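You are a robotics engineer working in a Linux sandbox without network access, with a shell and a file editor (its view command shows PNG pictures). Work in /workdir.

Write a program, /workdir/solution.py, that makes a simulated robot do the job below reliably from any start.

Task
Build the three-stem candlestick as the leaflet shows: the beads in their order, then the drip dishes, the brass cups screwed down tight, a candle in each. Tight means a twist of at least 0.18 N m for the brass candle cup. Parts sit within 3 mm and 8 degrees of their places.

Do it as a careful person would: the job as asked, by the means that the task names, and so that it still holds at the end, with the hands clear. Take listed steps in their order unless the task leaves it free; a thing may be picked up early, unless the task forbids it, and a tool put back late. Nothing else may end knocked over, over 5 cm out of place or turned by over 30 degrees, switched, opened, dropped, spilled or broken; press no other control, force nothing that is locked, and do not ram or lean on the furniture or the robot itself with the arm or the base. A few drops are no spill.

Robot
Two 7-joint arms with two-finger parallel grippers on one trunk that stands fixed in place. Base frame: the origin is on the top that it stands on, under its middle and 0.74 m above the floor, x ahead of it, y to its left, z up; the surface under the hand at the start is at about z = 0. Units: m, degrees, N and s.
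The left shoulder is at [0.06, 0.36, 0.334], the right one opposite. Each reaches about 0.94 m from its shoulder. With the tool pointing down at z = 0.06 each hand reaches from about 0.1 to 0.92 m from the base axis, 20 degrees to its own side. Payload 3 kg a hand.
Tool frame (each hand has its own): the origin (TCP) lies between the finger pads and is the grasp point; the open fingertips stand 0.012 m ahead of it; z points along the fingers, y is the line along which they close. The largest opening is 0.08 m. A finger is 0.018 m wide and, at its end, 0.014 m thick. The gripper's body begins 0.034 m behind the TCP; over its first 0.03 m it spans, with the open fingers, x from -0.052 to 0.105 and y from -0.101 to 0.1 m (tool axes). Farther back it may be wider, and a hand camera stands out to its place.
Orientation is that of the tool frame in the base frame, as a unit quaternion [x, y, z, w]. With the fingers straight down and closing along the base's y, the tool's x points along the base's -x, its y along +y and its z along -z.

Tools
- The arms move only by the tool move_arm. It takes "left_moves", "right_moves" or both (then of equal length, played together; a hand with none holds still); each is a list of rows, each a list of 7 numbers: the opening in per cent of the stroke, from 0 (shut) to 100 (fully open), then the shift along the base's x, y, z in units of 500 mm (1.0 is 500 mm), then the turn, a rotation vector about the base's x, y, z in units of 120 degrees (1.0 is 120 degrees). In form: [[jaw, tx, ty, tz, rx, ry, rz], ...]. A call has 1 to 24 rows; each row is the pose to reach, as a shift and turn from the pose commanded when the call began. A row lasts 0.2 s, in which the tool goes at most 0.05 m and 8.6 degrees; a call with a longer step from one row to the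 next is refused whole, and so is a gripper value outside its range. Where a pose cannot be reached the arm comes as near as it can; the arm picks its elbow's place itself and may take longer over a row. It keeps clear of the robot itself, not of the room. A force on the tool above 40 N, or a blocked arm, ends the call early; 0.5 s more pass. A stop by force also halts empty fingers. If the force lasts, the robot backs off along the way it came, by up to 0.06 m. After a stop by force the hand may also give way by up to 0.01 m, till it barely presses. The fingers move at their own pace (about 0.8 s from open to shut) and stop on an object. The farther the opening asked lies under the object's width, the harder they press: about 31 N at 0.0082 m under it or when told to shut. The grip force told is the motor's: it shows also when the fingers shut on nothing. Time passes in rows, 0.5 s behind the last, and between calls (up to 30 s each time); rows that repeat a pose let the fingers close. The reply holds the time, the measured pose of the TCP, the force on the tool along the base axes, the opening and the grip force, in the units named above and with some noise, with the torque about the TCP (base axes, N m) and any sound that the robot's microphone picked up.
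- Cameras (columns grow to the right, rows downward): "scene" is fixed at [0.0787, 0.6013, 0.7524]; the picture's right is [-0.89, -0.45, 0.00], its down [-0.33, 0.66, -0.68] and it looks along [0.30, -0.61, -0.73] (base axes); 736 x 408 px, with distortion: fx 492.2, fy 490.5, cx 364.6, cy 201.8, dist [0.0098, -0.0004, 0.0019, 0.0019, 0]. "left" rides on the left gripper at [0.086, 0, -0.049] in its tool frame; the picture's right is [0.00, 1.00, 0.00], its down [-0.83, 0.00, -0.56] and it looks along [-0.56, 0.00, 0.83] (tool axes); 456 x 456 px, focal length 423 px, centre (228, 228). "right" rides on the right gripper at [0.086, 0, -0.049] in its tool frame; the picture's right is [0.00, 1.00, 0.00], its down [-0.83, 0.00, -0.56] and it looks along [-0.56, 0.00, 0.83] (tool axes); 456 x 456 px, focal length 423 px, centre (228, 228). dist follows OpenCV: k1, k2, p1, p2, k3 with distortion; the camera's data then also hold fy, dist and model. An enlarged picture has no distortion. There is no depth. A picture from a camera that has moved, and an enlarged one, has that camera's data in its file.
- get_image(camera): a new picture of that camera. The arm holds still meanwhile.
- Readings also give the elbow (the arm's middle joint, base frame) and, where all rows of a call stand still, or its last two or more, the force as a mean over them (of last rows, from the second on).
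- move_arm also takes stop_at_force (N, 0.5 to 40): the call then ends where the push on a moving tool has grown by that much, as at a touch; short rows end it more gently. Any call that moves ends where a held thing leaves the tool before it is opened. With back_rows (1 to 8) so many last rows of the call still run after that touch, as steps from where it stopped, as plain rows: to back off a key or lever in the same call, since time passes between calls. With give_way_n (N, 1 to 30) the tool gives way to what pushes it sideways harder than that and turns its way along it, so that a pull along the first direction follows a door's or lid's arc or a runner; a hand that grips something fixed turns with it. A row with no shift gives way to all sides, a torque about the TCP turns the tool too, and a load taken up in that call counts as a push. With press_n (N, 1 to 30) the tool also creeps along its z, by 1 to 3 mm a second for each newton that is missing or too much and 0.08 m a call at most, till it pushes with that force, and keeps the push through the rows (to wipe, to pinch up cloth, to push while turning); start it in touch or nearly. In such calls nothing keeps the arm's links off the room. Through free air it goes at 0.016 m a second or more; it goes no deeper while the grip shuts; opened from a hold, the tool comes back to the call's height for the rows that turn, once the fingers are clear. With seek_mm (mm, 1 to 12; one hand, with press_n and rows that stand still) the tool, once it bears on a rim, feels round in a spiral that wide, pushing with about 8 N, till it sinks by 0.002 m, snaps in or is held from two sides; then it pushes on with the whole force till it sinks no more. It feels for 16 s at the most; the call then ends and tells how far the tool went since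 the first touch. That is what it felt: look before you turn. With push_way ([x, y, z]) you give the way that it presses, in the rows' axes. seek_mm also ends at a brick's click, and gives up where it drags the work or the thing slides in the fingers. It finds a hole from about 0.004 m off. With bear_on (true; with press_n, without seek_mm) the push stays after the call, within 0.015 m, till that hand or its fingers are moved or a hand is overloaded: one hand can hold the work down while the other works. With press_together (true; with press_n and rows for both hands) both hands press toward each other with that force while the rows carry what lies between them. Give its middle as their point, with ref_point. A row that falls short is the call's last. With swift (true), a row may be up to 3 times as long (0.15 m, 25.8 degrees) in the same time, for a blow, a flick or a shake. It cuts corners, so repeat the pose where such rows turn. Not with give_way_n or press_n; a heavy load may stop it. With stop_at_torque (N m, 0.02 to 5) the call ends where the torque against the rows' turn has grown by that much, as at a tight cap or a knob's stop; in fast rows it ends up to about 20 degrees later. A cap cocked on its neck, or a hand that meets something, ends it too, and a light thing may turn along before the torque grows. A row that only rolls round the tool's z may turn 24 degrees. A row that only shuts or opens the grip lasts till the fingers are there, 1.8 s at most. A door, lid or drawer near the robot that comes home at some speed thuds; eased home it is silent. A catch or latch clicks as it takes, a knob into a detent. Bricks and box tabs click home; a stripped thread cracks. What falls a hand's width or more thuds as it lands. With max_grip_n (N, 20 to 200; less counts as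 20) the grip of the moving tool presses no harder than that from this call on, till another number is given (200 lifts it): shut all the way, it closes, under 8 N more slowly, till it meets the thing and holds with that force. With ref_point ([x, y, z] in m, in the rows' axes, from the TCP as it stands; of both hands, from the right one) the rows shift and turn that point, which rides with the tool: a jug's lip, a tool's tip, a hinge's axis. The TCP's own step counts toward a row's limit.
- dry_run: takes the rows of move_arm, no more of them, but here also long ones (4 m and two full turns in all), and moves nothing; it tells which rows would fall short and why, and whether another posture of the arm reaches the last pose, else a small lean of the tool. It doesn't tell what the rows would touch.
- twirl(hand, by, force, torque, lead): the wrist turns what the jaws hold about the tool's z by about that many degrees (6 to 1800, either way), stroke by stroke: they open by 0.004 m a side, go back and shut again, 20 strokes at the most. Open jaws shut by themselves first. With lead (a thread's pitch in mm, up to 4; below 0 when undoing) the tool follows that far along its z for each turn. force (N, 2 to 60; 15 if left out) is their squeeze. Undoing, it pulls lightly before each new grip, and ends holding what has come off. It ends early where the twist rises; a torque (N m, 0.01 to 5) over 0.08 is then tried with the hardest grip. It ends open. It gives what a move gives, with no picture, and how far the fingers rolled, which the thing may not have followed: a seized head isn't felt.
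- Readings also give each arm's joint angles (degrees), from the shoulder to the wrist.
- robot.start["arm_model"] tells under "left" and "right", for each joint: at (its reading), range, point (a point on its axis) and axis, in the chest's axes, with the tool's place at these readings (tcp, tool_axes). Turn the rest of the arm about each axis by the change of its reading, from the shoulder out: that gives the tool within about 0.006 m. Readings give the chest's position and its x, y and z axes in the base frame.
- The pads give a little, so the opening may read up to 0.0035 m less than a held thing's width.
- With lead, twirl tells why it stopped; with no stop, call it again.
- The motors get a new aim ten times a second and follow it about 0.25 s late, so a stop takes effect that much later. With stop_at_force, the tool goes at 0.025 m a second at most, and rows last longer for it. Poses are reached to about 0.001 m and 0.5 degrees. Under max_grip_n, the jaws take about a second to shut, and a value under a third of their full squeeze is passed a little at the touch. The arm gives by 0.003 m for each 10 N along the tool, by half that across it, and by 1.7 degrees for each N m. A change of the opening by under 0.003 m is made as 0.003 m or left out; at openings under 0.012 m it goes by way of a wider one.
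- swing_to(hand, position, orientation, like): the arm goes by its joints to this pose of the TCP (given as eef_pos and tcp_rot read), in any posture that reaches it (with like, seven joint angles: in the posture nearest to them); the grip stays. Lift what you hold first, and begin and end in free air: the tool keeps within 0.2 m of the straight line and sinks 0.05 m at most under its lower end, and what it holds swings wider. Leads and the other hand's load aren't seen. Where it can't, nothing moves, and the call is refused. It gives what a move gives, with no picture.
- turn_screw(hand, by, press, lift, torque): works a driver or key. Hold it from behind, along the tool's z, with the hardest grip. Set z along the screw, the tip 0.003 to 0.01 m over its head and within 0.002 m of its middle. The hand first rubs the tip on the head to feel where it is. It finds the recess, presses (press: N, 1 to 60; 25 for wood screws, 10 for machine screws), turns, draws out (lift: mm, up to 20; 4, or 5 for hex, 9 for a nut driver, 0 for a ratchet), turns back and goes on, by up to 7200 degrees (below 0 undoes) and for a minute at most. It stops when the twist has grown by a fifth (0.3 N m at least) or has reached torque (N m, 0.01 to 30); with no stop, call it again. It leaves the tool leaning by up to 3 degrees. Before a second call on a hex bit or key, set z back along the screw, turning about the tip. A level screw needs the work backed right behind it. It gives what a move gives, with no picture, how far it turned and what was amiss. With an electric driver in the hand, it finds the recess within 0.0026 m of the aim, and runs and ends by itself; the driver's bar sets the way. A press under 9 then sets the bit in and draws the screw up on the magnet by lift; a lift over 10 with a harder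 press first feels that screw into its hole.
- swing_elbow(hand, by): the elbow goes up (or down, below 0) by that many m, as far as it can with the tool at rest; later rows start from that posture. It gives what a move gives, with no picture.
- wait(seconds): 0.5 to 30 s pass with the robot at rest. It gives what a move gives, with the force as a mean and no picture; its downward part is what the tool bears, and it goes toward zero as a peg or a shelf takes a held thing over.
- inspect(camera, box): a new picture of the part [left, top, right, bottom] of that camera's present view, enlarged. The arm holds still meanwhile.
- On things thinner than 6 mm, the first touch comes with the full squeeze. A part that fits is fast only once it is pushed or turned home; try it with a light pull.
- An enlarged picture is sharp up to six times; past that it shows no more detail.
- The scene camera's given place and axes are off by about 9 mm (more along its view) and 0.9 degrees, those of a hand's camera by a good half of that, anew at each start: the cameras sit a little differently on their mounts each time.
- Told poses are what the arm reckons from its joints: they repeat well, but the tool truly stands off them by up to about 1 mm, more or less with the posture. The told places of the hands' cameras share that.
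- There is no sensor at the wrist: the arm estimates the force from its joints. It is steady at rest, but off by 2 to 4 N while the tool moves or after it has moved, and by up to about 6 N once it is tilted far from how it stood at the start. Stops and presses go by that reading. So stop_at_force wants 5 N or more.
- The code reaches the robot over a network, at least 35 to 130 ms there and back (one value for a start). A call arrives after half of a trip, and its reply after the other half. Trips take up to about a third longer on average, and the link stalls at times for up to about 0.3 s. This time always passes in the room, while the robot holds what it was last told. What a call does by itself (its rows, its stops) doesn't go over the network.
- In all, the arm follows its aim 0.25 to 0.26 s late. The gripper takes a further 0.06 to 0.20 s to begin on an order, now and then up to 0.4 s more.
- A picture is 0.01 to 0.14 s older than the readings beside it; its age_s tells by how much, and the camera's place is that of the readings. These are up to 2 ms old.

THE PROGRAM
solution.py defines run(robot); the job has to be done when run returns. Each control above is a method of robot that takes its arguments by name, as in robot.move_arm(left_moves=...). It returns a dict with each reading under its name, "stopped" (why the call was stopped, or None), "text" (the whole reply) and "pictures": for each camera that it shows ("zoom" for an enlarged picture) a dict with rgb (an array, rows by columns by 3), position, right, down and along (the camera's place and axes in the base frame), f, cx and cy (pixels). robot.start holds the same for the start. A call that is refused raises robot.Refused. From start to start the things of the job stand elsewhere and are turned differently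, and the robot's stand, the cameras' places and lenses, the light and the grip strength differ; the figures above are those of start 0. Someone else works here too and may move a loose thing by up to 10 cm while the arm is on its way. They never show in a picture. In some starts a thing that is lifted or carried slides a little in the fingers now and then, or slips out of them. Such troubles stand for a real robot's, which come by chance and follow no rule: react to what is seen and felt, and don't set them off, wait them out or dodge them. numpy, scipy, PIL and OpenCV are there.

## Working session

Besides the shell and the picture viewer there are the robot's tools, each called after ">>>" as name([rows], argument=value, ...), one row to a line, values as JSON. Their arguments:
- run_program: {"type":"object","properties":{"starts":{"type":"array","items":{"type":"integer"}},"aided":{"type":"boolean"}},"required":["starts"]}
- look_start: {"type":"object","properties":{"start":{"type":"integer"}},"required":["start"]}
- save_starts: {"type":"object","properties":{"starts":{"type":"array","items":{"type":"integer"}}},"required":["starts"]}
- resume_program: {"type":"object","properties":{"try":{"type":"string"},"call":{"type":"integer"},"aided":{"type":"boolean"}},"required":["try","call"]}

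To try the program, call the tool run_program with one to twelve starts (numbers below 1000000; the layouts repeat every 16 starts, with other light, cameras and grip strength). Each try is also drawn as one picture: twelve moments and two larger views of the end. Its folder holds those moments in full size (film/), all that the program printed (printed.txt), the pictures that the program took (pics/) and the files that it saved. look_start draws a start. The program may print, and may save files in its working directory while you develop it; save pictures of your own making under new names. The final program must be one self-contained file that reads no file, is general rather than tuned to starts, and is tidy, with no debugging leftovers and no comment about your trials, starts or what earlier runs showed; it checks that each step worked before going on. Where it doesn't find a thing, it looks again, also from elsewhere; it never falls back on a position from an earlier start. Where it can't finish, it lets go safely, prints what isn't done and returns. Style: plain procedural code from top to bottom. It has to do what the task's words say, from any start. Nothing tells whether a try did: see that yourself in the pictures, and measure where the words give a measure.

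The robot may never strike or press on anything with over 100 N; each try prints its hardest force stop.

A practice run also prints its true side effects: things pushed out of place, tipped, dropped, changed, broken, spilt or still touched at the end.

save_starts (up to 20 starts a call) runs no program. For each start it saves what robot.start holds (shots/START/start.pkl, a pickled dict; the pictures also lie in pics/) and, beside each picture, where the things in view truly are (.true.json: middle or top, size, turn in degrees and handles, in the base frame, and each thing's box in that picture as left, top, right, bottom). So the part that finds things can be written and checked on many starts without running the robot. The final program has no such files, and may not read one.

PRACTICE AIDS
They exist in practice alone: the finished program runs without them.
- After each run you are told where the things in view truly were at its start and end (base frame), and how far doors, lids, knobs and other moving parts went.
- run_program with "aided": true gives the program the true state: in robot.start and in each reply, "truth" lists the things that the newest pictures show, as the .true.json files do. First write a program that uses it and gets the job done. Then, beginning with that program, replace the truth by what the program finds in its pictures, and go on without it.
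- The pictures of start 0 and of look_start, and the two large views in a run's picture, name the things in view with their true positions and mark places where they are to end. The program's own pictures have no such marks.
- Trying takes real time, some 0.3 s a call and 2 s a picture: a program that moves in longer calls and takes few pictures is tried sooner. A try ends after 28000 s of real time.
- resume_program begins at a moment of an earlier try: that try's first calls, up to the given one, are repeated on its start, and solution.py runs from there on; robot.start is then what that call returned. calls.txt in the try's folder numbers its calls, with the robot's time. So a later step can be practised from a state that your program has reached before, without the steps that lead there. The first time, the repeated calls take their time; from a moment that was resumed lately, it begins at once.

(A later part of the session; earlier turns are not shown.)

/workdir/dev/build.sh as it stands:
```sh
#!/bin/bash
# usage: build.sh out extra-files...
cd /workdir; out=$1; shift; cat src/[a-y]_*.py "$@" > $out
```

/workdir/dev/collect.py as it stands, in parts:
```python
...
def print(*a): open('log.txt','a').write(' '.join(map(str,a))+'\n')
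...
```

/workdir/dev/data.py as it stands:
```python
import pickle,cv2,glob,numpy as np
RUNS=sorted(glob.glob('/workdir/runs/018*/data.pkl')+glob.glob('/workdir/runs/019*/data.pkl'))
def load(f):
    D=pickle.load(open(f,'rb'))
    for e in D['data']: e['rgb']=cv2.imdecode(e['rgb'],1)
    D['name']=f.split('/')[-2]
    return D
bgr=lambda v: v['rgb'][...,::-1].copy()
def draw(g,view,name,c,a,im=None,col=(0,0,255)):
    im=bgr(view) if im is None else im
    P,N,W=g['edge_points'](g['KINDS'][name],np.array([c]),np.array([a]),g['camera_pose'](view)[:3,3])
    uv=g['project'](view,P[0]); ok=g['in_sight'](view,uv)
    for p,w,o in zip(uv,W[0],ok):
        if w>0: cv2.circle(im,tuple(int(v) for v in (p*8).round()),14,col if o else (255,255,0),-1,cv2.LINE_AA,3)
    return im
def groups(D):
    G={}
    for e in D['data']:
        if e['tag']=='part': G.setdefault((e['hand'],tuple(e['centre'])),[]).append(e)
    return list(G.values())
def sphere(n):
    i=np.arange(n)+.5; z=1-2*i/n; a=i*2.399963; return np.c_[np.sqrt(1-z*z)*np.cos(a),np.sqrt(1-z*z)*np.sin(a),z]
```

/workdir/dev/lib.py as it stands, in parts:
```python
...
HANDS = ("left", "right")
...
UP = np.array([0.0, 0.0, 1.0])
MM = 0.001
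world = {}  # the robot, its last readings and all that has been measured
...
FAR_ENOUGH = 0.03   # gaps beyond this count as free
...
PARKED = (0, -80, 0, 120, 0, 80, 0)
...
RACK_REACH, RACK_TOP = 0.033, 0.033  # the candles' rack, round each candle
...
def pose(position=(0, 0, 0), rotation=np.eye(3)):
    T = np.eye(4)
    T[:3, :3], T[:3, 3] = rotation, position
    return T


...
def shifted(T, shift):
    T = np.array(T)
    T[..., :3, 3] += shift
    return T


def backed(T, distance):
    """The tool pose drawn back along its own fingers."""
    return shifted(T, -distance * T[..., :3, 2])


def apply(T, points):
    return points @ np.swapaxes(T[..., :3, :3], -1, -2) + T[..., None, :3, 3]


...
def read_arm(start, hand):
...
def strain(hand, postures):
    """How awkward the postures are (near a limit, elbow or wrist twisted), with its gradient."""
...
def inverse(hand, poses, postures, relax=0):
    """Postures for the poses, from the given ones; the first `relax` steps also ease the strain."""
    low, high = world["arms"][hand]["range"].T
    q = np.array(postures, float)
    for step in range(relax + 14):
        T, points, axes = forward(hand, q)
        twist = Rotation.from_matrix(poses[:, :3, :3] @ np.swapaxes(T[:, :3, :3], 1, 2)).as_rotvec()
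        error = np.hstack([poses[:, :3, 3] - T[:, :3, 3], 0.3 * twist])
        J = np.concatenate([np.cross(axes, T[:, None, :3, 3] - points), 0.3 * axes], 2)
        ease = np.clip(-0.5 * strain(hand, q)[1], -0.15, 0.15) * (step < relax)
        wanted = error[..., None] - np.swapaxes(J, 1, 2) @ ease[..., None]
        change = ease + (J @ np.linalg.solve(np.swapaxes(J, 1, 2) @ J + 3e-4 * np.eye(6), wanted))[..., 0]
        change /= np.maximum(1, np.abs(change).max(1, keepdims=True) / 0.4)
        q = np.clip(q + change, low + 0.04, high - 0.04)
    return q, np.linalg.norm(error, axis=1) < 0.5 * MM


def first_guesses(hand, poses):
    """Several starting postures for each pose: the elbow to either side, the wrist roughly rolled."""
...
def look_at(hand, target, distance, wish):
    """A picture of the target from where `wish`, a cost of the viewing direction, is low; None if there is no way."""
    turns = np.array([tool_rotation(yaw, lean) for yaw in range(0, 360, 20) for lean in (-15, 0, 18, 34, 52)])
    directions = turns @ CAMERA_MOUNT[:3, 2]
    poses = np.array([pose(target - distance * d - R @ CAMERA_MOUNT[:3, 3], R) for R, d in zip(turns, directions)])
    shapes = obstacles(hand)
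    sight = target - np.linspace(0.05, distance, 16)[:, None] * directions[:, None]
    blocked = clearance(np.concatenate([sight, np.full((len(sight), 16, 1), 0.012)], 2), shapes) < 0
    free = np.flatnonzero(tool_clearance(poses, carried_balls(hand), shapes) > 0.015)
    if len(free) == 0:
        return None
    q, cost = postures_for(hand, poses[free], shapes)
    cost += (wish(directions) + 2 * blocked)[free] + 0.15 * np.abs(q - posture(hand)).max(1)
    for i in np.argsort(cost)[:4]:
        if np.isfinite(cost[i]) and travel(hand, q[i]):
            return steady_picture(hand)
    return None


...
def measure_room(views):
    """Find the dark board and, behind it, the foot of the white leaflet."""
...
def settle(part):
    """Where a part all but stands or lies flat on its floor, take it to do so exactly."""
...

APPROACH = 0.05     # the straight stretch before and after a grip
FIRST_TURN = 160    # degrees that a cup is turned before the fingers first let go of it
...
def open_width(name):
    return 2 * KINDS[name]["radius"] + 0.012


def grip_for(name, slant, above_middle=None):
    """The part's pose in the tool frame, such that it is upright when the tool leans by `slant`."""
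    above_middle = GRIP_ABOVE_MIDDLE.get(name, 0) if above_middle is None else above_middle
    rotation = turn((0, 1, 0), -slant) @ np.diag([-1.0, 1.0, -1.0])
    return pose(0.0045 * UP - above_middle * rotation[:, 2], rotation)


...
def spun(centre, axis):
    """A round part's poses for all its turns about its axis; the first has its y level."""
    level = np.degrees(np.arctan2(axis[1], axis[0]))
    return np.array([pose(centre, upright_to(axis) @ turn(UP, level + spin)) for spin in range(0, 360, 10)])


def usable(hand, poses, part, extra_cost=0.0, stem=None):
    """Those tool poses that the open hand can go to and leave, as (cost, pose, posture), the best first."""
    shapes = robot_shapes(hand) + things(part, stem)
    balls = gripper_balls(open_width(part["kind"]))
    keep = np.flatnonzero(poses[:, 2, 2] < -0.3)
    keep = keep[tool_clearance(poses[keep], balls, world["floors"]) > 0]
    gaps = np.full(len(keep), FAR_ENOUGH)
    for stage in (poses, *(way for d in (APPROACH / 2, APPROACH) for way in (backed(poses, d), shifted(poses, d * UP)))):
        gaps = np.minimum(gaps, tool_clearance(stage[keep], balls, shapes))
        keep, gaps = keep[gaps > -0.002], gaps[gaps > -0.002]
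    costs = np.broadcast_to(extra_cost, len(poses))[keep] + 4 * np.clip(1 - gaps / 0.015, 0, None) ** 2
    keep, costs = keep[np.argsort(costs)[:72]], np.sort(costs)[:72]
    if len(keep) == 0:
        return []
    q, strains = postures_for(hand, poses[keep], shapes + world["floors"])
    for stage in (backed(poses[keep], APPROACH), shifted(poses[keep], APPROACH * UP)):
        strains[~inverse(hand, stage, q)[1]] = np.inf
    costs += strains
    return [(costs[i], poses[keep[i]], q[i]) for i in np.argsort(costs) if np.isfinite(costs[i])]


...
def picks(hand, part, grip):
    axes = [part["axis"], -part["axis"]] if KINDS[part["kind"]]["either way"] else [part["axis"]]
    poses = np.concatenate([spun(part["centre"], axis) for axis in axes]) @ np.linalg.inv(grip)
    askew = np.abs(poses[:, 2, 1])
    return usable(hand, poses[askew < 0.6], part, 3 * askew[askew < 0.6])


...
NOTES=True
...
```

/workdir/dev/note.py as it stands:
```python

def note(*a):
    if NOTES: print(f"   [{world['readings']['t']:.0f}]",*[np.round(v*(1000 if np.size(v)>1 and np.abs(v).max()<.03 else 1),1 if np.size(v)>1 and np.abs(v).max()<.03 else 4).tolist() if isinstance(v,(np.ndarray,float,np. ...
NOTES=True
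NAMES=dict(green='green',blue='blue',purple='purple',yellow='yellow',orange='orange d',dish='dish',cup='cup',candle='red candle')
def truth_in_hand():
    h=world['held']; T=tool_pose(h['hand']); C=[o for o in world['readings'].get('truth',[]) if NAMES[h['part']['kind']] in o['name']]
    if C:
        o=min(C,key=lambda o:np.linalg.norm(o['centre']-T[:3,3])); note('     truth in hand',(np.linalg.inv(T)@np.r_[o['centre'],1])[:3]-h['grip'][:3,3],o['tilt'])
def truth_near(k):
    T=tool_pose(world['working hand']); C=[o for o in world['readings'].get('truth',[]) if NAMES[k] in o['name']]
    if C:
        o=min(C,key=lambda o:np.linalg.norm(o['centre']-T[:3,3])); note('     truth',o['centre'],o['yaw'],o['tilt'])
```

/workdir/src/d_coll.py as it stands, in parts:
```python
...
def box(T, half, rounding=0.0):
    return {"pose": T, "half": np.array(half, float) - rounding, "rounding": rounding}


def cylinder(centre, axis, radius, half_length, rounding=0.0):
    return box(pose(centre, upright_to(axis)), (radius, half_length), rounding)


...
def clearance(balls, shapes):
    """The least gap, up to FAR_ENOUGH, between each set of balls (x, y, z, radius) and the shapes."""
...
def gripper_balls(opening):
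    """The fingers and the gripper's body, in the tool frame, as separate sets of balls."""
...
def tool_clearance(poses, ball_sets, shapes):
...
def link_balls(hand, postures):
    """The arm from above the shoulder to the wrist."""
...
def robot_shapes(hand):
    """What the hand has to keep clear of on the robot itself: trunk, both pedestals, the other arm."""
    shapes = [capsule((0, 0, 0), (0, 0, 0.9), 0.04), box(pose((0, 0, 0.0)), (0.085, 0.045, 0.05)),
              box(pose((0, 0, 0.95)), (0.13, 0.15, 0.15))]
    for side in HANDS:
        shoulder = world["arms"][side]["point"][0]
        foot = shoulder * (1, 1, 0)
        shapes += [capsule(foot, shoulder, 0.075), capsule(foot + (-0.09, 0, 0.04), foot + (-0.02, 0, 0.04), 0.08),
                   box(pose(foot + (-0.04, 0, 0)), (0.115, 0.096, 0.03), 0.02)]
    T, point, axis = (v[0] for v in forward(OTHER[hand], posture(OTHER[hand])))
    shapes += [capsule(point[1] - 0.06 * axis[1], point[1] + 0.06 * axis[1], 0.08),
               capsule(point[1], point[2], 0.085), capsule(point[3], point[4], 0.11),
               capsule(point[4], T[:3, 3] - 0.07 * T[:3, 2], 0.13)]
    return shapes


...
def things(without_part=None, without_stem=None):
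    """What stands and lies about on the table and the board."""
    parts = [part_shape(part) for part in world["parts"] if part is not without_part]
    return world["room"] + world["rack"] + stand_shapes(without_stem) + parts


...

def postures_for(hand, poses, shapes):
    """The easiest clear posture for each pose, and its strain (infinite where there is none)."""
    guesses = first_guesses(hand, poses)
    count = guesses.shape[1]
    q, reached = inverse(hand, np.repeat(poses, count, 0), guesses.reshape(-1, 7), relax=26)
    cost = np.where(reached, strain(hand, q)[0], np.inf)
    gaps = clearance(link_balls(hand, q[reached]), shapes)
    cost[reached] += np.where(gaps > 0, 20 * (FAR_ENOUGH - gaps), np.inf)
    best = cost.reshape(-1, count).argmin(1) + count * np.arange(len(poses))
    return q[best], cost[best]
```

View /workdir/view/a.png

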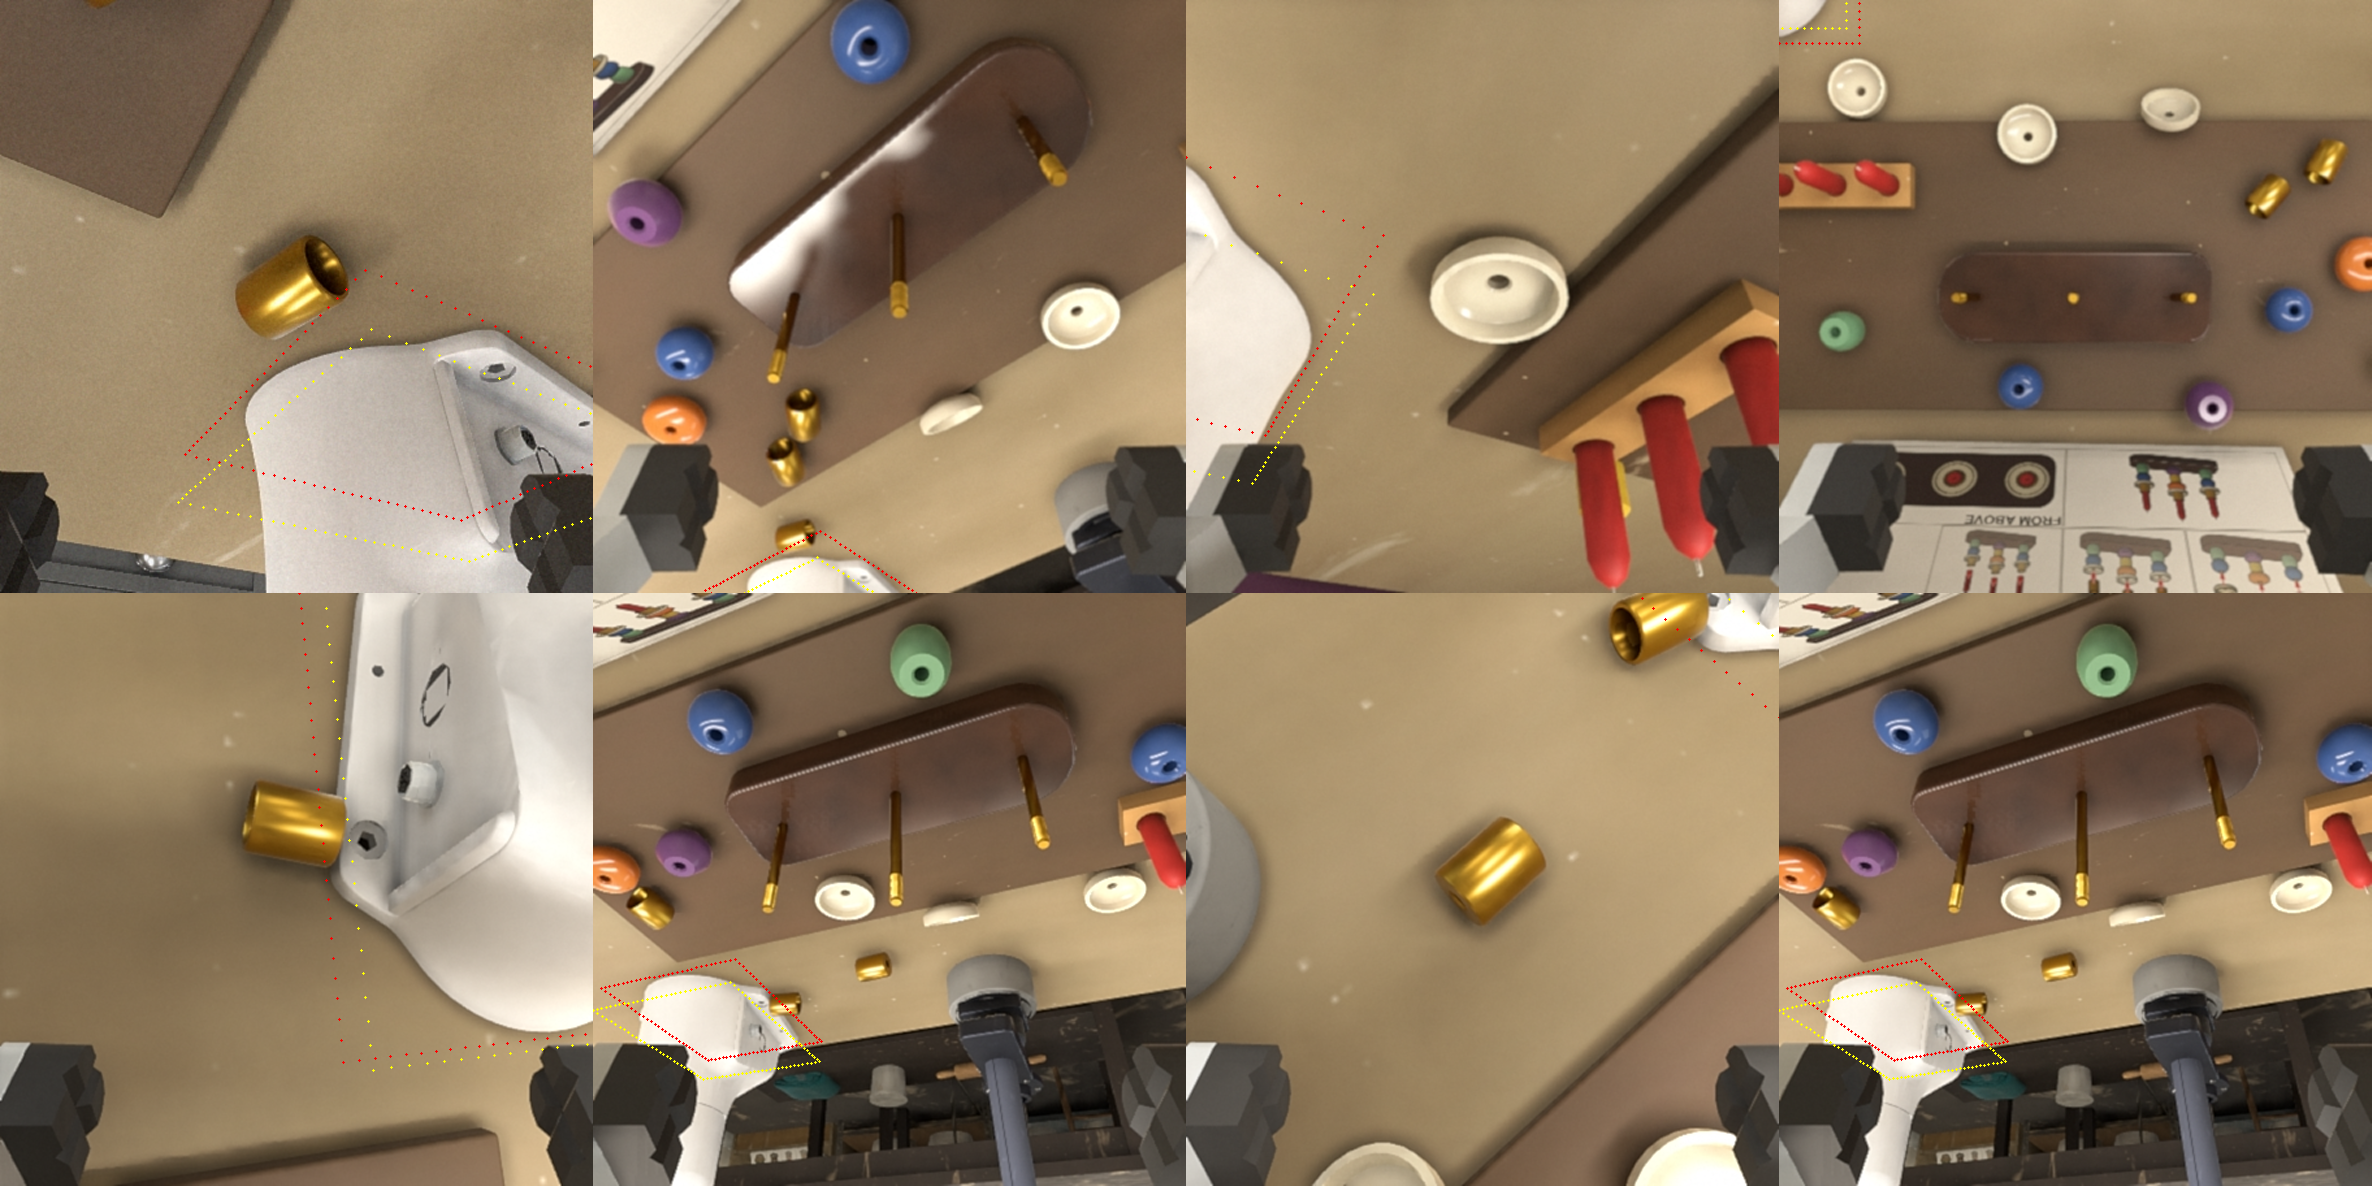

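```bash
cd /workdir && python3 - <<'E'
def sub(f,a,b):
    s=open(f).read(); assert a in s,(f,a); open(f,'w').write(s.replace(a,b,1))
sub('src/d_coll.py','box(pose(foot + (-0.04, 0, 0)), (0.115, 0.096, 0.03), 0.02)]','box(pose(foot + (-0.07, 0, 0)), (0.085, 0.096, 0.025), 0.015)]')
E
dev/build.sh dev/lib.py dev/note.py; cat > dev/t10.py <<'E'
from data import *
import time,sys
exec(open('dev/lib.py').read()); NOTES=False
np.set_printoptions(precision=3,suppress=True,linewidth=200)
cal=pickle.load(open('dev/cal.pkl','rb')); F=pickle.load(open('dev/fits.pkl','rb'))
S=pickle.load(open('shots/0/start.pkl','rb'))
world.update({'readings':dict(S),'arms':{h:read_arm(S,h) for h in HANDS},'working hand':'left','floors':[box(pose((0,0,-.5)),(3,3,.5))],'rack':[]})
for h in HANDS: world['readings'][h+'_joint angles']=PARKED
for run,kind,pt in (('018_start13','cup',(.087,.113)),('019_start27','cup',(.162,.275)),('019_start27','dish',(.18,-.26))):
    D=load(f'runs/{run}/data.pkl'); b=D['base']; world['mount error']=cal[D['name']]; world['stand']=pose(b); world['stacks']=[[],[],[]]
    measure_room([e for e in D['data'] if e['tag']=='survey' and e['hand']=='left'])
    P=world['parts']=[dict(kind=o['kind'],centre=o['c'],axis=o['a'] if o['tilt'] else UP,sure=True) for o in F if o['run']==D['name'] and o['kind'] in('cup','candle',kind)]
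    for p in P: settle(p)
    world['rack']=[cylinder(p['centre']*(1,1,0),UP,RACK_REACH,RACK_TOP) for p in P if p['kind']=='candle']
    part=min(P,key=lambda p:np.linalg.norm(p['centre'][:2]-pt))
    print(' ',part['centre'],part['axis'])
    for hand in HANDS:
        for slant in ((-105,-90,-75,60,75,90,105,120) if kind=='cup' else (0,20,-20)):
            poses=spun(part['centre'],part['axis'])@np.linalg.inv(grip_for(kind,slant))
            poses=poses[(np.abs(poses[:,2,1])<.6)&(poses[:,2,2]<-.3)]
            shapes=robot_shapes(hand)+things(part)
            balls=gripper_balls(open_width(kind))
            fl=tool_clearance(poses,balls,world['floors']); th=tool_clearance(poses,balls,shapes)
            i=np.argmax(np.minimum(fl*5,th)); T=poses[i:i+1]; q,st=postures_for(hand,T,shapes)
            print('    ',hand[0],slant,f'f{fl[i]*1000:.0f}',[(int(1000*min(g:=[tool_clearance(X,balls,[s])[0] for s in shapes])),int(np.argmin(g))) for X in (T,backed(T,.05),shifted(T,.05*UP))],st,np.degrees(q[0]).round(),len(picks(hand,part,grip_for(kind,slant))))
E
python3 dev/t10.py
```

```text
  [0.087 0.113 0.013] [ 0.052 -0.999 -0.   ]
     l -105 f3 [(22, 27), (30, 0), (30, 0)] [1.012] [  -9.   38.   56.  167. -136.   29.   89.] 0
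     l -90 f5 [(11, 1), (30, 0), (30, 0)] [0.477] [  53.   18.   10.  163. -101.    3.   77.] 0
     l -75 f3 [(-5, 1), (-11, 0), (0, 0)] [0.474] [ 66.  13.  12. 168. -19.  15.  11.] 0
     l 60 f1 [(-27, 0), (-14, 0), (-27, 0)] [0.28] [  65.   17.   16.  159.  -12.   36. -173.] 0
     l 75 f3 [(-11, 1), (-11, 0), (0, 0)] [0.474] [  65.   13.   13.  168.  -20.   15. -168.] 0
     l 90 f5 [(7, 1), (30, 0), (30, 0)] [0.475] [  53.   18.   10.  163. -101.    3. -103.] 0
     l 105 f3 [(30, 0), (30, 0), (30, 0)] [1.378] [  35.   20.   33.  161. -156.   13.  -46.] 0
     l 120 f1 [(-2, 3), (-27, 3), (-2, 3)] [inf] [  84.   40.   -3.  172.   -4.  -31. -182.] 0
     r -105 f3 [(14, 9), (-15, 9), (-3, 9)] [inf] [  74.   30.   11.  130.  -13.   36. -176.] 0
     r -90 f5 [(11, 1), (30, 0), (30, 0)] [inf] [  75.   27.    9.  140.  -17.   14. -174.] 0
     r -75 f3 [(-5, 1), (-11, 0), (0, 0)] [0.368] [  79.   31.   -5.  135.  -90.   -7. -108.] 0
     r 60 f1 [(-27, 0), (-14, 0), (-27, 0)] [0.652] [  15.   53.   53.  138. -137.   27.   90.] 0
     r 75 f3 [(-11, 1), (-11, 0), (0, 0)] [0.393] [ 80.  31.  -6. 135. -90.  -8.  73.] 0
     r 90 f5 [(7, 1), (30, 0), (30, 0)] [inf] [ 82.  26.   4. 141.  -7.  13.  -1.] 0
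     r 105 f3 [(14, 9), (-15, 9), (-3, 9)] [inf] [ 80.  29.   6. 130.  -8.  36.   0.] 0
     r 120 f1 [(-13, 9), (-62, 9), (-49, 9)] [inf] [ 81.  35.   6. 118.  -8.  57.   0.] 0
  [0.162 0.275 0.013] [-0.288 -0.958 -0.   ]
     l -105 f-3 [(-38, 3), (-37, 3), (-38, 3)] [inf] [ 35. -97.  14. 172.  30.  94. -81.] 0
     l -90 f-1 [(-29, 3), (-23, 3), (-29, 3)] [inf] [ 39. -97.  -1. 172.   3.  91. -69.] 0
     l -75 f-3 [(-19, 3), (-4, 3), (-19, 3)] [inf] [ 25.   6.   3. 172. -68.  14. -11.] 0
     l 60 f1 [(-13, 3), (10, 3), (-13, 3)] [inf] [  45.    9.    3.  172.  -69.   28. -167.] 0
     l 75 f-3 [(-19, 3), (-4, 3), (-19, 3)] [inf] [ 21. -12.  47. 172.  22.  16. 115.] 0
     l 90 f-1 [(-29, 3), (-23, 3), (-29, 3)] [inf] [ 26. -97. -39. 172. -32.  91. 113.] 0
     l 105 f-3 [(-38, 3), (-37, 3), (-38, 3)] [inf] [106. -97.  22. 172.  41. 117. 117.] 0
     l 120 f-4 [(-46, 3), (-43, 3), (-46, 3)] [inf] [ 23.   8.   4. 172.  96.  31.   5.] 0
     r -105 f-3 [(-38, 3), (-37, 3), (-38, 3)] [inf] [  66.   50.   14.   91.   -0.   54. -177.] 0
     r -90 f-1 [(-29, 3), (-23, 3), (-29, 3)] [0.224] [  62.   45.   18.  106.   -5.   30. -174.] 0
     r -75 f-3 [(-19, 3), (-4, 3), (-19, 3)] [0.105] [  61.   44.   17.  116.  -15.    7. -166.] 0
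     r 60 f1 [(-13, 3), (10, 3), (-13, 3)] [0.367] [  58.   46.   17.  107. -106.    9.   97.] 0
     r 75 f-3 [(-19, 3), (-4, 3), (-19, 3)] [0.12] [ 61.  44.  17. 116. -14.   7.  13.] 0
     r 90 f-1 [(-29, 3), (-23, 3), (-29, 3)] [0.279] [ 64.  45.  16. 106.  -2.  30.   4.] 0
     r 105 f-3 [(-38, 3), (-37, 3), (-38, 3)] [inf] [71. 50.  9. 91.  5. 54. -0.] 0
     r 120 f-4 [(-46, 3), (-43, 3), (-46, 3)] [inf] [73. 60.  7. 70.  5. 80. -0.] 0
  [ 0.184 -0.26   0.008] [0. 0. 1.]
     l 0 f1 [(6, 6), (-3, 9), (-3, 9)] [0.611] [ 75.  43.   4. 106.  -5.  31.  82.] 0
     l 20 f-1 [(0, 6), (3, 26), (0, 6)] [0.063] [ 61.  45.  16. 106.  18.  30.  77.] 0
     l -20 f-2 [(-14, 17), (-6, 24), (-7, 6)] [0.057] [  65.   50.   12.   92.    5.   53. -140.] 0
     r 0 f1 [(6, 6), (6, 6), (6, 6)] [1.051] [ 79.  18. -16. 169. 141.   8. -78.] 0
     r 20 f-1 [(0, 6), (3, 26), (0, 6)] [inf] [ 38.   8.   7. 172.  35.  13. -10.] 0
     r -20 f-2 [(-14, 17), (-6, 24), (-7, 6)] [inf] [  36.   11.    7.  172.   90.   18. -198.] 0
```

```bash
cd /workdir && python3 - <<'E'
def sub(f,a,b):
    s=open(f).read(); assert a in s,(f,a); open(f,'w').write(s.replace(a,b,1))
sub('src/j_plan.py','''    for stage in (poses, *(way for d in (APPROACH / 2, APPROACH) for way in (backed(poses, d), shifted(poses, d * UP)))):
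''','''    ways = [backed] + [raised] * (part["kind"] == "candle")
    for stage in [poses] + [way(poses, distance) for distance in (APPROACH / 2, APPROACH) for way in ways]:
''')
sub('src/j_plan.py','''    q, strains = postures_for(hand, poses[keep], shapes + world["floors"])
    for stage in (backed(poses[keep], APPROACH), shifted(poses[keep], APPROACH * UP)):
        strains[~inverse(hand, stage, q)[1]] = np.inf
    costs += strains
''','''    q, strains = postures_for(hand, [way(poses[keep], APPROACH) for way in ways] + [poses[keep]], shapes + world["floors"])
    costs += strains
''')
sub('src/d_coll.py','''def postures_for(hand, poses, shapes):
    """The easiest clear posture for each pose, and its strain (infinite where there is none)."""
    guesses = first_guesses(hand, poses)
    count = guesses.shape[1]
    q, reached = inverse(hand, np.repeat(poses, count, 0), guesses.reshape(-1, 7), relax=26)
    cost = np.where(reached, strain(hand, q)[0], np.inf)
    gaps = clearance(link_balls(hand, q[reached]), shapes)
    cost[reached] += np.where(gaps > 0, 20 * (FAR_ENOUGH - gaps), np.inf)
    best = cost.reshape(-1, count).argmin(1) + count * np.arange(len(poses))
    return q[best], cost[best]
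''','''def postures_for(hand, stages, shapes):
    """For each series of poses, the easiest posture to begin it in, and its strain (infinite where none is clear)."""
    guesses = first_guesses(hand, stages[0])
    series, count = guesses.shape[:2]
    first = inverse(hand, np.repeat(stages[0], count, 0), guesses.reshape(-1, 7), relax=26)[0]
    cost = np.zeros(len(first))
    for poses in stages:
        alive = np.flatnonzero(np.isfinite(cost))
        if len(alive):
            q, reached = inverse(hand, poses[alive // count], first[alive])
            gaps = clearance(link_balls(hand, q), shapes)
            here = np.where(reached & (gaps > 0), strain(hand, q)[0] + 20 * (FAR_ENOUGH - gaps), np.inf)
            cost[alive] = np.maximum(cost[alive], here)
    best = cost.reshape(-1, count).argmin(1) + count * np.arange(series)
    return first[best], cost[best]
''')
sub('src/f_view.py','postures_for(hand, poses[free], shapes)','postures_for(hand, [poses[free]], shapes)')
sub('src/c_geom.py','''def apply(T, points):''','''def raised(T, distance):
    return shifted(T, distance * UP)


def apply(T, points):''')
sub('src/c_geom.py','''        q = np.clip(q + change, low + 0.04, high - 0.04)
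''','''        q = np.clip(q + change, low + 0.04, high - 0.04)
        if step >= relax and np.abs(error).max() < 0.1 * MM:
            break
''')
s=open('dev/t10.py').read().replace('postures_for(hand,T,shapes)','postures_for(hand,[backed(T,.05),T],shapes)').replace('-105,-90,-75,60,75,90,105,120','-105,-90,-75,-48,-42,60,75,90,105,120'); open('dev/t10.py','w').write(s)
E
dev/build.sh dev/lib.py dev/note.py;python3 dev/t10.py
```

```text
  [0.087 0.113 0.013] [ 0.052 -0.999 -0.   ]
     l -105 f3 [(22, 27), (30, 0), (30, 0)] [inf] [ 92. -97.   6. 172.   7.  66.  -1.] 0
     l -90 f5 [(11, 1), (30, 0), (30, 0)] [inf] [ 80.  -7.   7. 172.   8.   5.  -8.] 0
     l -75 f3 [(-5, 1), (-11, 0), (0, 0)] [0.522] [ 75.  -0.   9. 169.  -2.  26.  -1.] 0
     l -48 f1 [(-46, 0), (-31, 0), (-46, 0)] [inf] [ 76.  18.   8. 146.  -5.  59.   2.] 0
     l -42 f1 [(-7, 1), (-37, 0), (-2, 0)] [inf] [ 76.  22.   8. 140.  -5.  66.   2.] 0
     l 60 f1 [(-27, 0), (-14, 0), (-27, 0)] [0.626] [  67.    9.   16.  156.   -6.   45. -178.] 0
     l 75 f3 [(-11, 1), (-11, 0), (0, 0)] [0.539] [  75.   -0.    9.  169.   -2.   26. -181.] 0
     l 90 f5 [(7, 1), (30, 0), (30, 0)] [inf] [  86.   -7.   -4.  172.   -5.    5. -180.] 0
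     l 105 f3 [(30, 0), (30, 0), (30, 0)] [inf] [  76.  -97.   13.  172.   14.   66. -192.] 0
     l 120 f1 [(-2, 3), (-27, 3), (-2, 3)] [inf] [  82.   26.   -3.  172.   -5.  -31. -184.] 0
     r -105 f3 [(14, 9), (-15, 9), (-3, 9)] [inf] [  74.   24.   13.  129.  -10.   43. -178.] 0
     r -90 f5 [(11, 1), (30, 0), (30, 0)] [inf] [  71.   18.   14.  143.  -13.   20. -177.] 0
     r -75 f3 [(-5, 1), (-11, 0), (0, 0)] [inf] [  78.   18.    4.  153.  -20.   -6. -172.] 0
     r -48 f1 [(-46, 0), (-31, 0), (-46, 0)] [inf] [  77.   32.    3.  164.   -8.  -31. -186.] 0
     r -42 f1 [(-7, 1), (-37, 0), (-2, 0)] [inf] [  75.   35.    4.  167.   -9.  -31. -188.] 0
     r 60 f1 [(-27, 0), (-14, 0), (-27, 0)] [0.651] [   8.   44.   60.  145. -133.   24.   89.] 0
     r 75 f3 [(-11, 1), (-11, 0), (0, 0)] [inf] [ 79.  18.   7. 153.   0.  -6.  -8.] 0
     r 90 f5 [(7, 1), (30, 0), (30, 0)] [inf] [ 79.  18.   7. 143.  -6.  20.  -2.] 0
     r 105 f3 [(14, 9), (-15, 9), (-3, 9)] [inf] [ 80.  23.   7. 129.  -7.  43.  -1.] 0
     r 120 f1 [(-13, 9), (-62, 9), (-49, 9)] [inf] [ 81.  33.   7. 114.  -7.  64.  -0.] 0
  [0.162 0.275 0.013] [-0.288 -0.958 -0.   ]
     l -105 f-3 [(-38, 3), (-37, 3), (-38, 3)] [inf] [ 24. -97.  10. 172.  25.  95. -89.] 0
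     l -90 f-1 [(-29, 3), (-23, 3), (-29, 3)] [inf] [ 39. -97.   4. 172.   8.  91. -70.] 0
     l -75 f-3 [(-19, 3), (-4, 3), (-19, 3)] [inf] [ 54. -97.  -3. 172.  -9.  92. -52.] 0
     l -48 f1 [(-5, 4), (27, 3), (-5, 3)] [inf] [ 64.   3.   7. 172. -34.  45.  -2.] 0
     l -42 f1 [(-2, 28), (13, 0), (-1, 3)] [0.616] [ 61.   9.  12. 169. -33.  51.   0.] 0
     l 60 f1 [(-13, 3), (10, 3), (-13, 3)] [inf] [  69.  -13.   -6.  172.  -37.   38. -189.] 0
     l 75 f-3 [(-19, 3), (-4, 3), (-19, 3)] [inf] [ 65. -80.  52. 172.  51.  80. 117.] 0
     l 90 f-1 [(-29, 3), (-23, 3), (-29, 3)] [inf] [ 32. -97. -11. 172.  -7.  91. 110.] 0
     l 105 f-3 [(-38, 3), (-37, 3), (-38, 3)] [inf] [ 20. -97.  -1. 172.  16.  94.  92.] 0
     l 120 f-4 [(-46, 3), (-43, 3), (-46, 3)] [inf] [ 34. -97.  20. 172.  48. 104.  91.] 0
     r -105 f-3 [(-38, 3), (-37, 3), (-38, 3)] [inf] [  66.   47.   14.   89.    1.   60. -178.] 0
     r -90 f-1 [(-29, 3), (-23, 3), (-29, 3)] [inf] [  62.   38.   17.  108.   -1.   35. -177.] 0
     r -75 f-3 [(-19, 3), (-4, 3), (-19, 3)] [0.276] [  58.   36.   20.  121.  -11.   10. -169.] 0
     r -48 f1 [(-5, 4), (27, 3), (-5, 3)] [0.609] [  54.   37.   24.  117. -143.   18.  -45.] 0
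     r -42 f1 [(-2, 28), (13, 0), (-1, 3)] [0.926] [  58.   36.   21.  120. -155.   24.  -30.] 0
     r 60 f1 [(-13, 3), (10, 3), (-13, 3)] [0.369] [  59.   37.   15.  115. -103.    7.   96.] 0
     r 75 f-3 [(-19, 3), (-4, 3), (-19, 3)] [0.304] [ 59.  36.  19. 121.  -9.  10.  10.] 0
     r 90 f-1 [(-29, 3), (-23, 3), (-29, 3)] [inf] [ 68.  37.  11. 108.   6.  35.  -1.] 0
     r 105 f-3 [(-38, 3), (-37, 3), (-38, 3)] [inf] [70. 46.  9. 89.  5. 60. -1.] 0
     r 120 f-4 [(-46, 3), (-43, 3), (-46, 3)] [inf] [73. 62.  7. 60.  5. 88.  0.] 0
  [ 0.184 -0.26   0.008] [0. 0. 1.]
     l 0 f1 [(6, 6), (-3, 9), (-3, 9)] [0.583] [ 74.  37.   5. 108.  -5.  35.  82.] 0
     l 20 f-1 [(0, 6), (3, 26), (0, 6)] [0.063] [ 60.  38.  15. 109.  19.  35.  76.] 0
     l -20 f-2 [(-14, 17), (-6, 24), (-7, 6)] [0.057] [  64.   46.   12.   90.    6.   59. -140.] 0
     r 0 f1 [(6, 6), (6, 6), (6, 6)] [inf] [ 38. -97.  -2. 172.  -2.  86.  39.] 0
     r 20 f-1 [(0, 6), (3, 26), (0, 6)] [inf] [ 32. -12.   4. 172.  13.  30.   4.] 0
     r -20 f-2 [(-14, 17), (-6, 24), (-7, 6)] [inf] [  18.  -49.   15.  172.   38.   50. -152.] 0
```

```bash
cd /workdir && python3 - <<'E'
def sub(f,a,b):
    s=open(f).read(); assert a in s,(f,a); open(f,'w').write(s.replace(a,b,1))
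sub('src/j_plan.py','APPROACH = 0.05 ','APPROACH = 0.04 ')
sub('src/d_coll.py','''    guesses = first_guesses(hand, stages[0])
    series, count = guesses.shape[:2]
    first = inverse(hand, np.repeat(stages[0], count, 0), guesses.reshape(-1, 7), relax=26)[0]
    cost = np.zeros(len(first))
''','''    guesses = first_guesses(hand, stages[0])
    first = np.hstack([inverse(hand, np.repeat(stages[0], guesses.shape[1], 0), guesses.reshape(-1, 7), relax)[0]
                       .reshape(guesses.shape) for relax in (26, 2)])
    series, count = first.shape[:2]
    first, cost = first.reshape(-1, 7), np.zeros(series * count)
''')
sub('src/d_coll.py','reached & (gaps > 0), strain(hand, q)[0] + 20 * (FAR_ENOUGH - gaps)','reached & (gaps > -0.008), strain(hand, q)[0] + 30 * (FAR_ENOUGH - gaps)')
s=open('dev/t10.py').read().replace('.05','.04'); open('dev/t10.py','w').write(s)
E
dev/build.sh dev/lib.py dev/note.py;python3 dev/t10.py
```

```text
  [0.087 0.113 0.013] [ 0.052 -0.999 -0.   ]
     l -105 f3 [(22, 27), (30, 0), (30, 0)] [1.792] [   5.   13.   59.  166. -145.    8.  117.] 1
     l -90 f5 [(11, 1), (30, 0), (30, 0)] [inf] [ 80.  -2.   7. 172.  10.   2.  -9.] 0
     l -75 f3 [(-5, 1), (-9, 0), (0, 0)] [0.527] [ 73.   2.  11. 169.  -3.  24.  -0.] 0
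     l -48 f1 [(-46, 0), (-25, 0), (-46, 0)] [0.748] [ 46.  23.  35. 146. -17.  59.  12.] 0
     l -42 f1 [(-7, 1), (-31, 0), (-6, 1)] [0.605] [ 48.  28.  34. 141. -18.  66.  13.] 0
     l 60 f1 [(-27, 0), (-10, 1), (-27, 0)] [0.586] [  44.   13.   38.  157.  -15.   44. -171.] 0
     l 75 f3 [(-11, 1), (-9, 0), (0, 0)] [0.542] [  73.    2.   11.  169.   -3.   24. -180.] 0
     l 90 f5 [(7, 1), (30, 0), (30, 0)] [inf] [  84.   -2.   -1.  172.   -1.    2. -183.] 0
     l 105 f3 [(30, 0), (30, 0), (30, 0)] [2.474] [  33.    8.   39.  163. -162.    5.  -34.] 1
     l 120 f1 [(-2, 3), (-22, 3), (-2, 3)] [inf] [  84.   30.   -4.  172.   -5.  -31. -183.] 0
     r -105 f3 [(14, 9), (-10, 9), (-1, 9)] [inf] [  74.   25.   13.  129.  -11.   42. -178.] 0
     r -90 f5 [(11, 1), (30, 0), (30, 0)] [inf] [  72.   20.   13.  142.  -14.   19. -176.] 0
     r -75 f3 [(-5, 1), (-9, 0), (0, 0)] [0.731] [  67.   22.    7.  145.  -67.   -3. -132.] 0
     r -48 f1 [(-46, 0), (-25, 0), (-46, 0)] [inf] [  78.   34.    3.  162.   -8.  -31. -186.] 0
     r -42 f1 [(-7, 1), (-31, 0), (-6, 1)] [inf] [  75.   37.    4.  165.   -9.  -31. -188.] 0
     r 60 f1 [(-27, 0), (-10, 1), (-27, 0)] [0.651] [  10.   46.   58.  144. -134.   25.   89.] 0
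     r 75 f3 [(-11, 1), (-9, 0), (0, 0)] [0.744] [ 67.  22.   7. 145. -67.  -3.  48.] 0
     r 90 f5 [(7, 1), (30, 0), (30, 0)] [inf] [ 79.  20.   6. 142.  -7.  18.  -1.] 0
     r 105 f3 [(14, 9), (-10, 9), (-1, 9)] [inf] [ 80.  24.   7. 130.  -7.  41.  -1.] 0
     r 120 f1 [(-13, 9), (-52, 9), (-43, 9)] [inf] [ 81.  33.   7. 115.  -7.  63.  -0.] 0
  [0.162 0.275 0.013] [-0.288 -0.958 -0.   ]
     l -105 f-3 [(-38, 3), (-38, 3), (-38, 3)] [inf] [ 27. -97.   9. 172.  25.  95. -86.] 0
     l -90 f-1 [(-29, 3), (-24, 3), (-29, 3)] [inf] [ 40. -97.   4. 172.   7.  91. -70.] 0
     l -75 f-3 [(-19, 3), (-7, 3), (-19, 3)] [inf] [ 53. -97.  -4. 172. -10.  92. -53.] 0
     l -48 f1 [(-5, 4), (20, 3), (-5, 3)] [inf] [ 63.   5.   7. 172. -37.  43.  -1.] 0
     l -42 f1 [(-2, 28), (17, 28), (-1, 3)] [0.571] [ 27.  15.  41. 168. -45.  55.   8.] 0
     l 60 f1 [(-13, 3), (5, 3), (-13, 3)] [inf] [  64.  -10.   -3.  172.  -40.   35. -187.] 0
     l 75 f-3 [(-19, 3), (-7, 3), (-19, 3)] [inf] [ 86. -97.  56. 172.  51.  99. 117.] 0
     l 90 f-1 [(-29, 3), (-24, 3), (-29, 3)] [inf] [ 35. -97. -11. 172.  -6.  91. 111.] 0
     l 105 f-3 [(-38, 3), (-38, 3), (-38, 3)] [inf] [ 22. -97.  -7. 172.  10.  94.  96.] 0
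     l 120 f-4 [(-46, 3), (-45, 3), (-46, 3)] [inf] [ 61. -97.  30. 172.  59. 103. 109.] 0
     r -105 f-3 [(-38, 3), (-38, 3), (-38, 3)] [inf] [  66.   47.   14.   89.    0.   59. -178.] 0
     r -90 f-1 [(-29, 3), (-24, 3), (-29, 3)] [0.121] [  43.   47.   37.  106.  -27.   37. -160.] 0
     r -75 f-3 [(-19, 3), (-7, 3), (-19, 3)] [0.132] [  42.   43.   34.  117.  -46.   15. -144.] 0
     r -48 f1 [(-5, 4), (20, 3), (-5, 3)] [0.609] [  54.   39.   24.  115. -143.   18.  -46.] 0
     r -42 f1 [(-2, 28), (17, 28), (-1, 3)] [0.924] [  58.   38.   21.  118. -155.   24.  -31.] 0
     r 60 f1 [(-13, 3), (5, 3), (-13, 3)] [0.368] [  58.   39.   16.  114. -104.    8.   97.] 0
     r 75 f-3 [(-19, 3), (-7, 3), (-19, 3)] [0.131] [ 42.  43.  33. 117. -45.  15.  36.] 0
     r 90 f-1 [(-29, 3), (-24, 3), (-29, 3)] [0.12] [ 43.  47.  37. 106. -27.  37.  20.] 0
     r 105 f-3 [(-38, 3), (-38, 3), (-38, 3)] [inf] [70. 47.  9. 89.  5. 59. -1.] 0
     r 120 f-4 [(-46, 3), (-45, 3), (-46, 3)] [inf] [73. 61.  7. 63.  5. 86.  0.] 0
  [ 0.184 -0.26   0.008] [0. 0. 1.]
     l 0 f1 [(6, 6), (-1, 9), (-1, 9)] [0.098] [ 59.  41.  20. 107. -22.  37.  93.] 2
     l 20 f-1 [(0, 6), (4, 26), (0, 6)] [0.063] [ 60.  40.  15. 108.  19.  34.  76.] 0
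     l -20 f-2 [(-14, 17), (-6, 24), (-7, 6)] [0.057] [  64.   47.   12.   91.    6.   58. -140.] 0
     r 0 f1 [(6, 6), (6, 6), (6, 6)] [inf] [ 38. -97.  -3. 172.  -3.  85.  39.] 0
     r 20 f-1 [(0, 6), (4, 26), (0, 6)] [inf] [ 33.  -9.   4. 172.  14.  26.   3.] 0
     r -20 f-2 [(-14, 17), (-6, 24), (-7, 6)] [inf] [  23.  -24.   10.  172.   45.   31. -160.] 0
```

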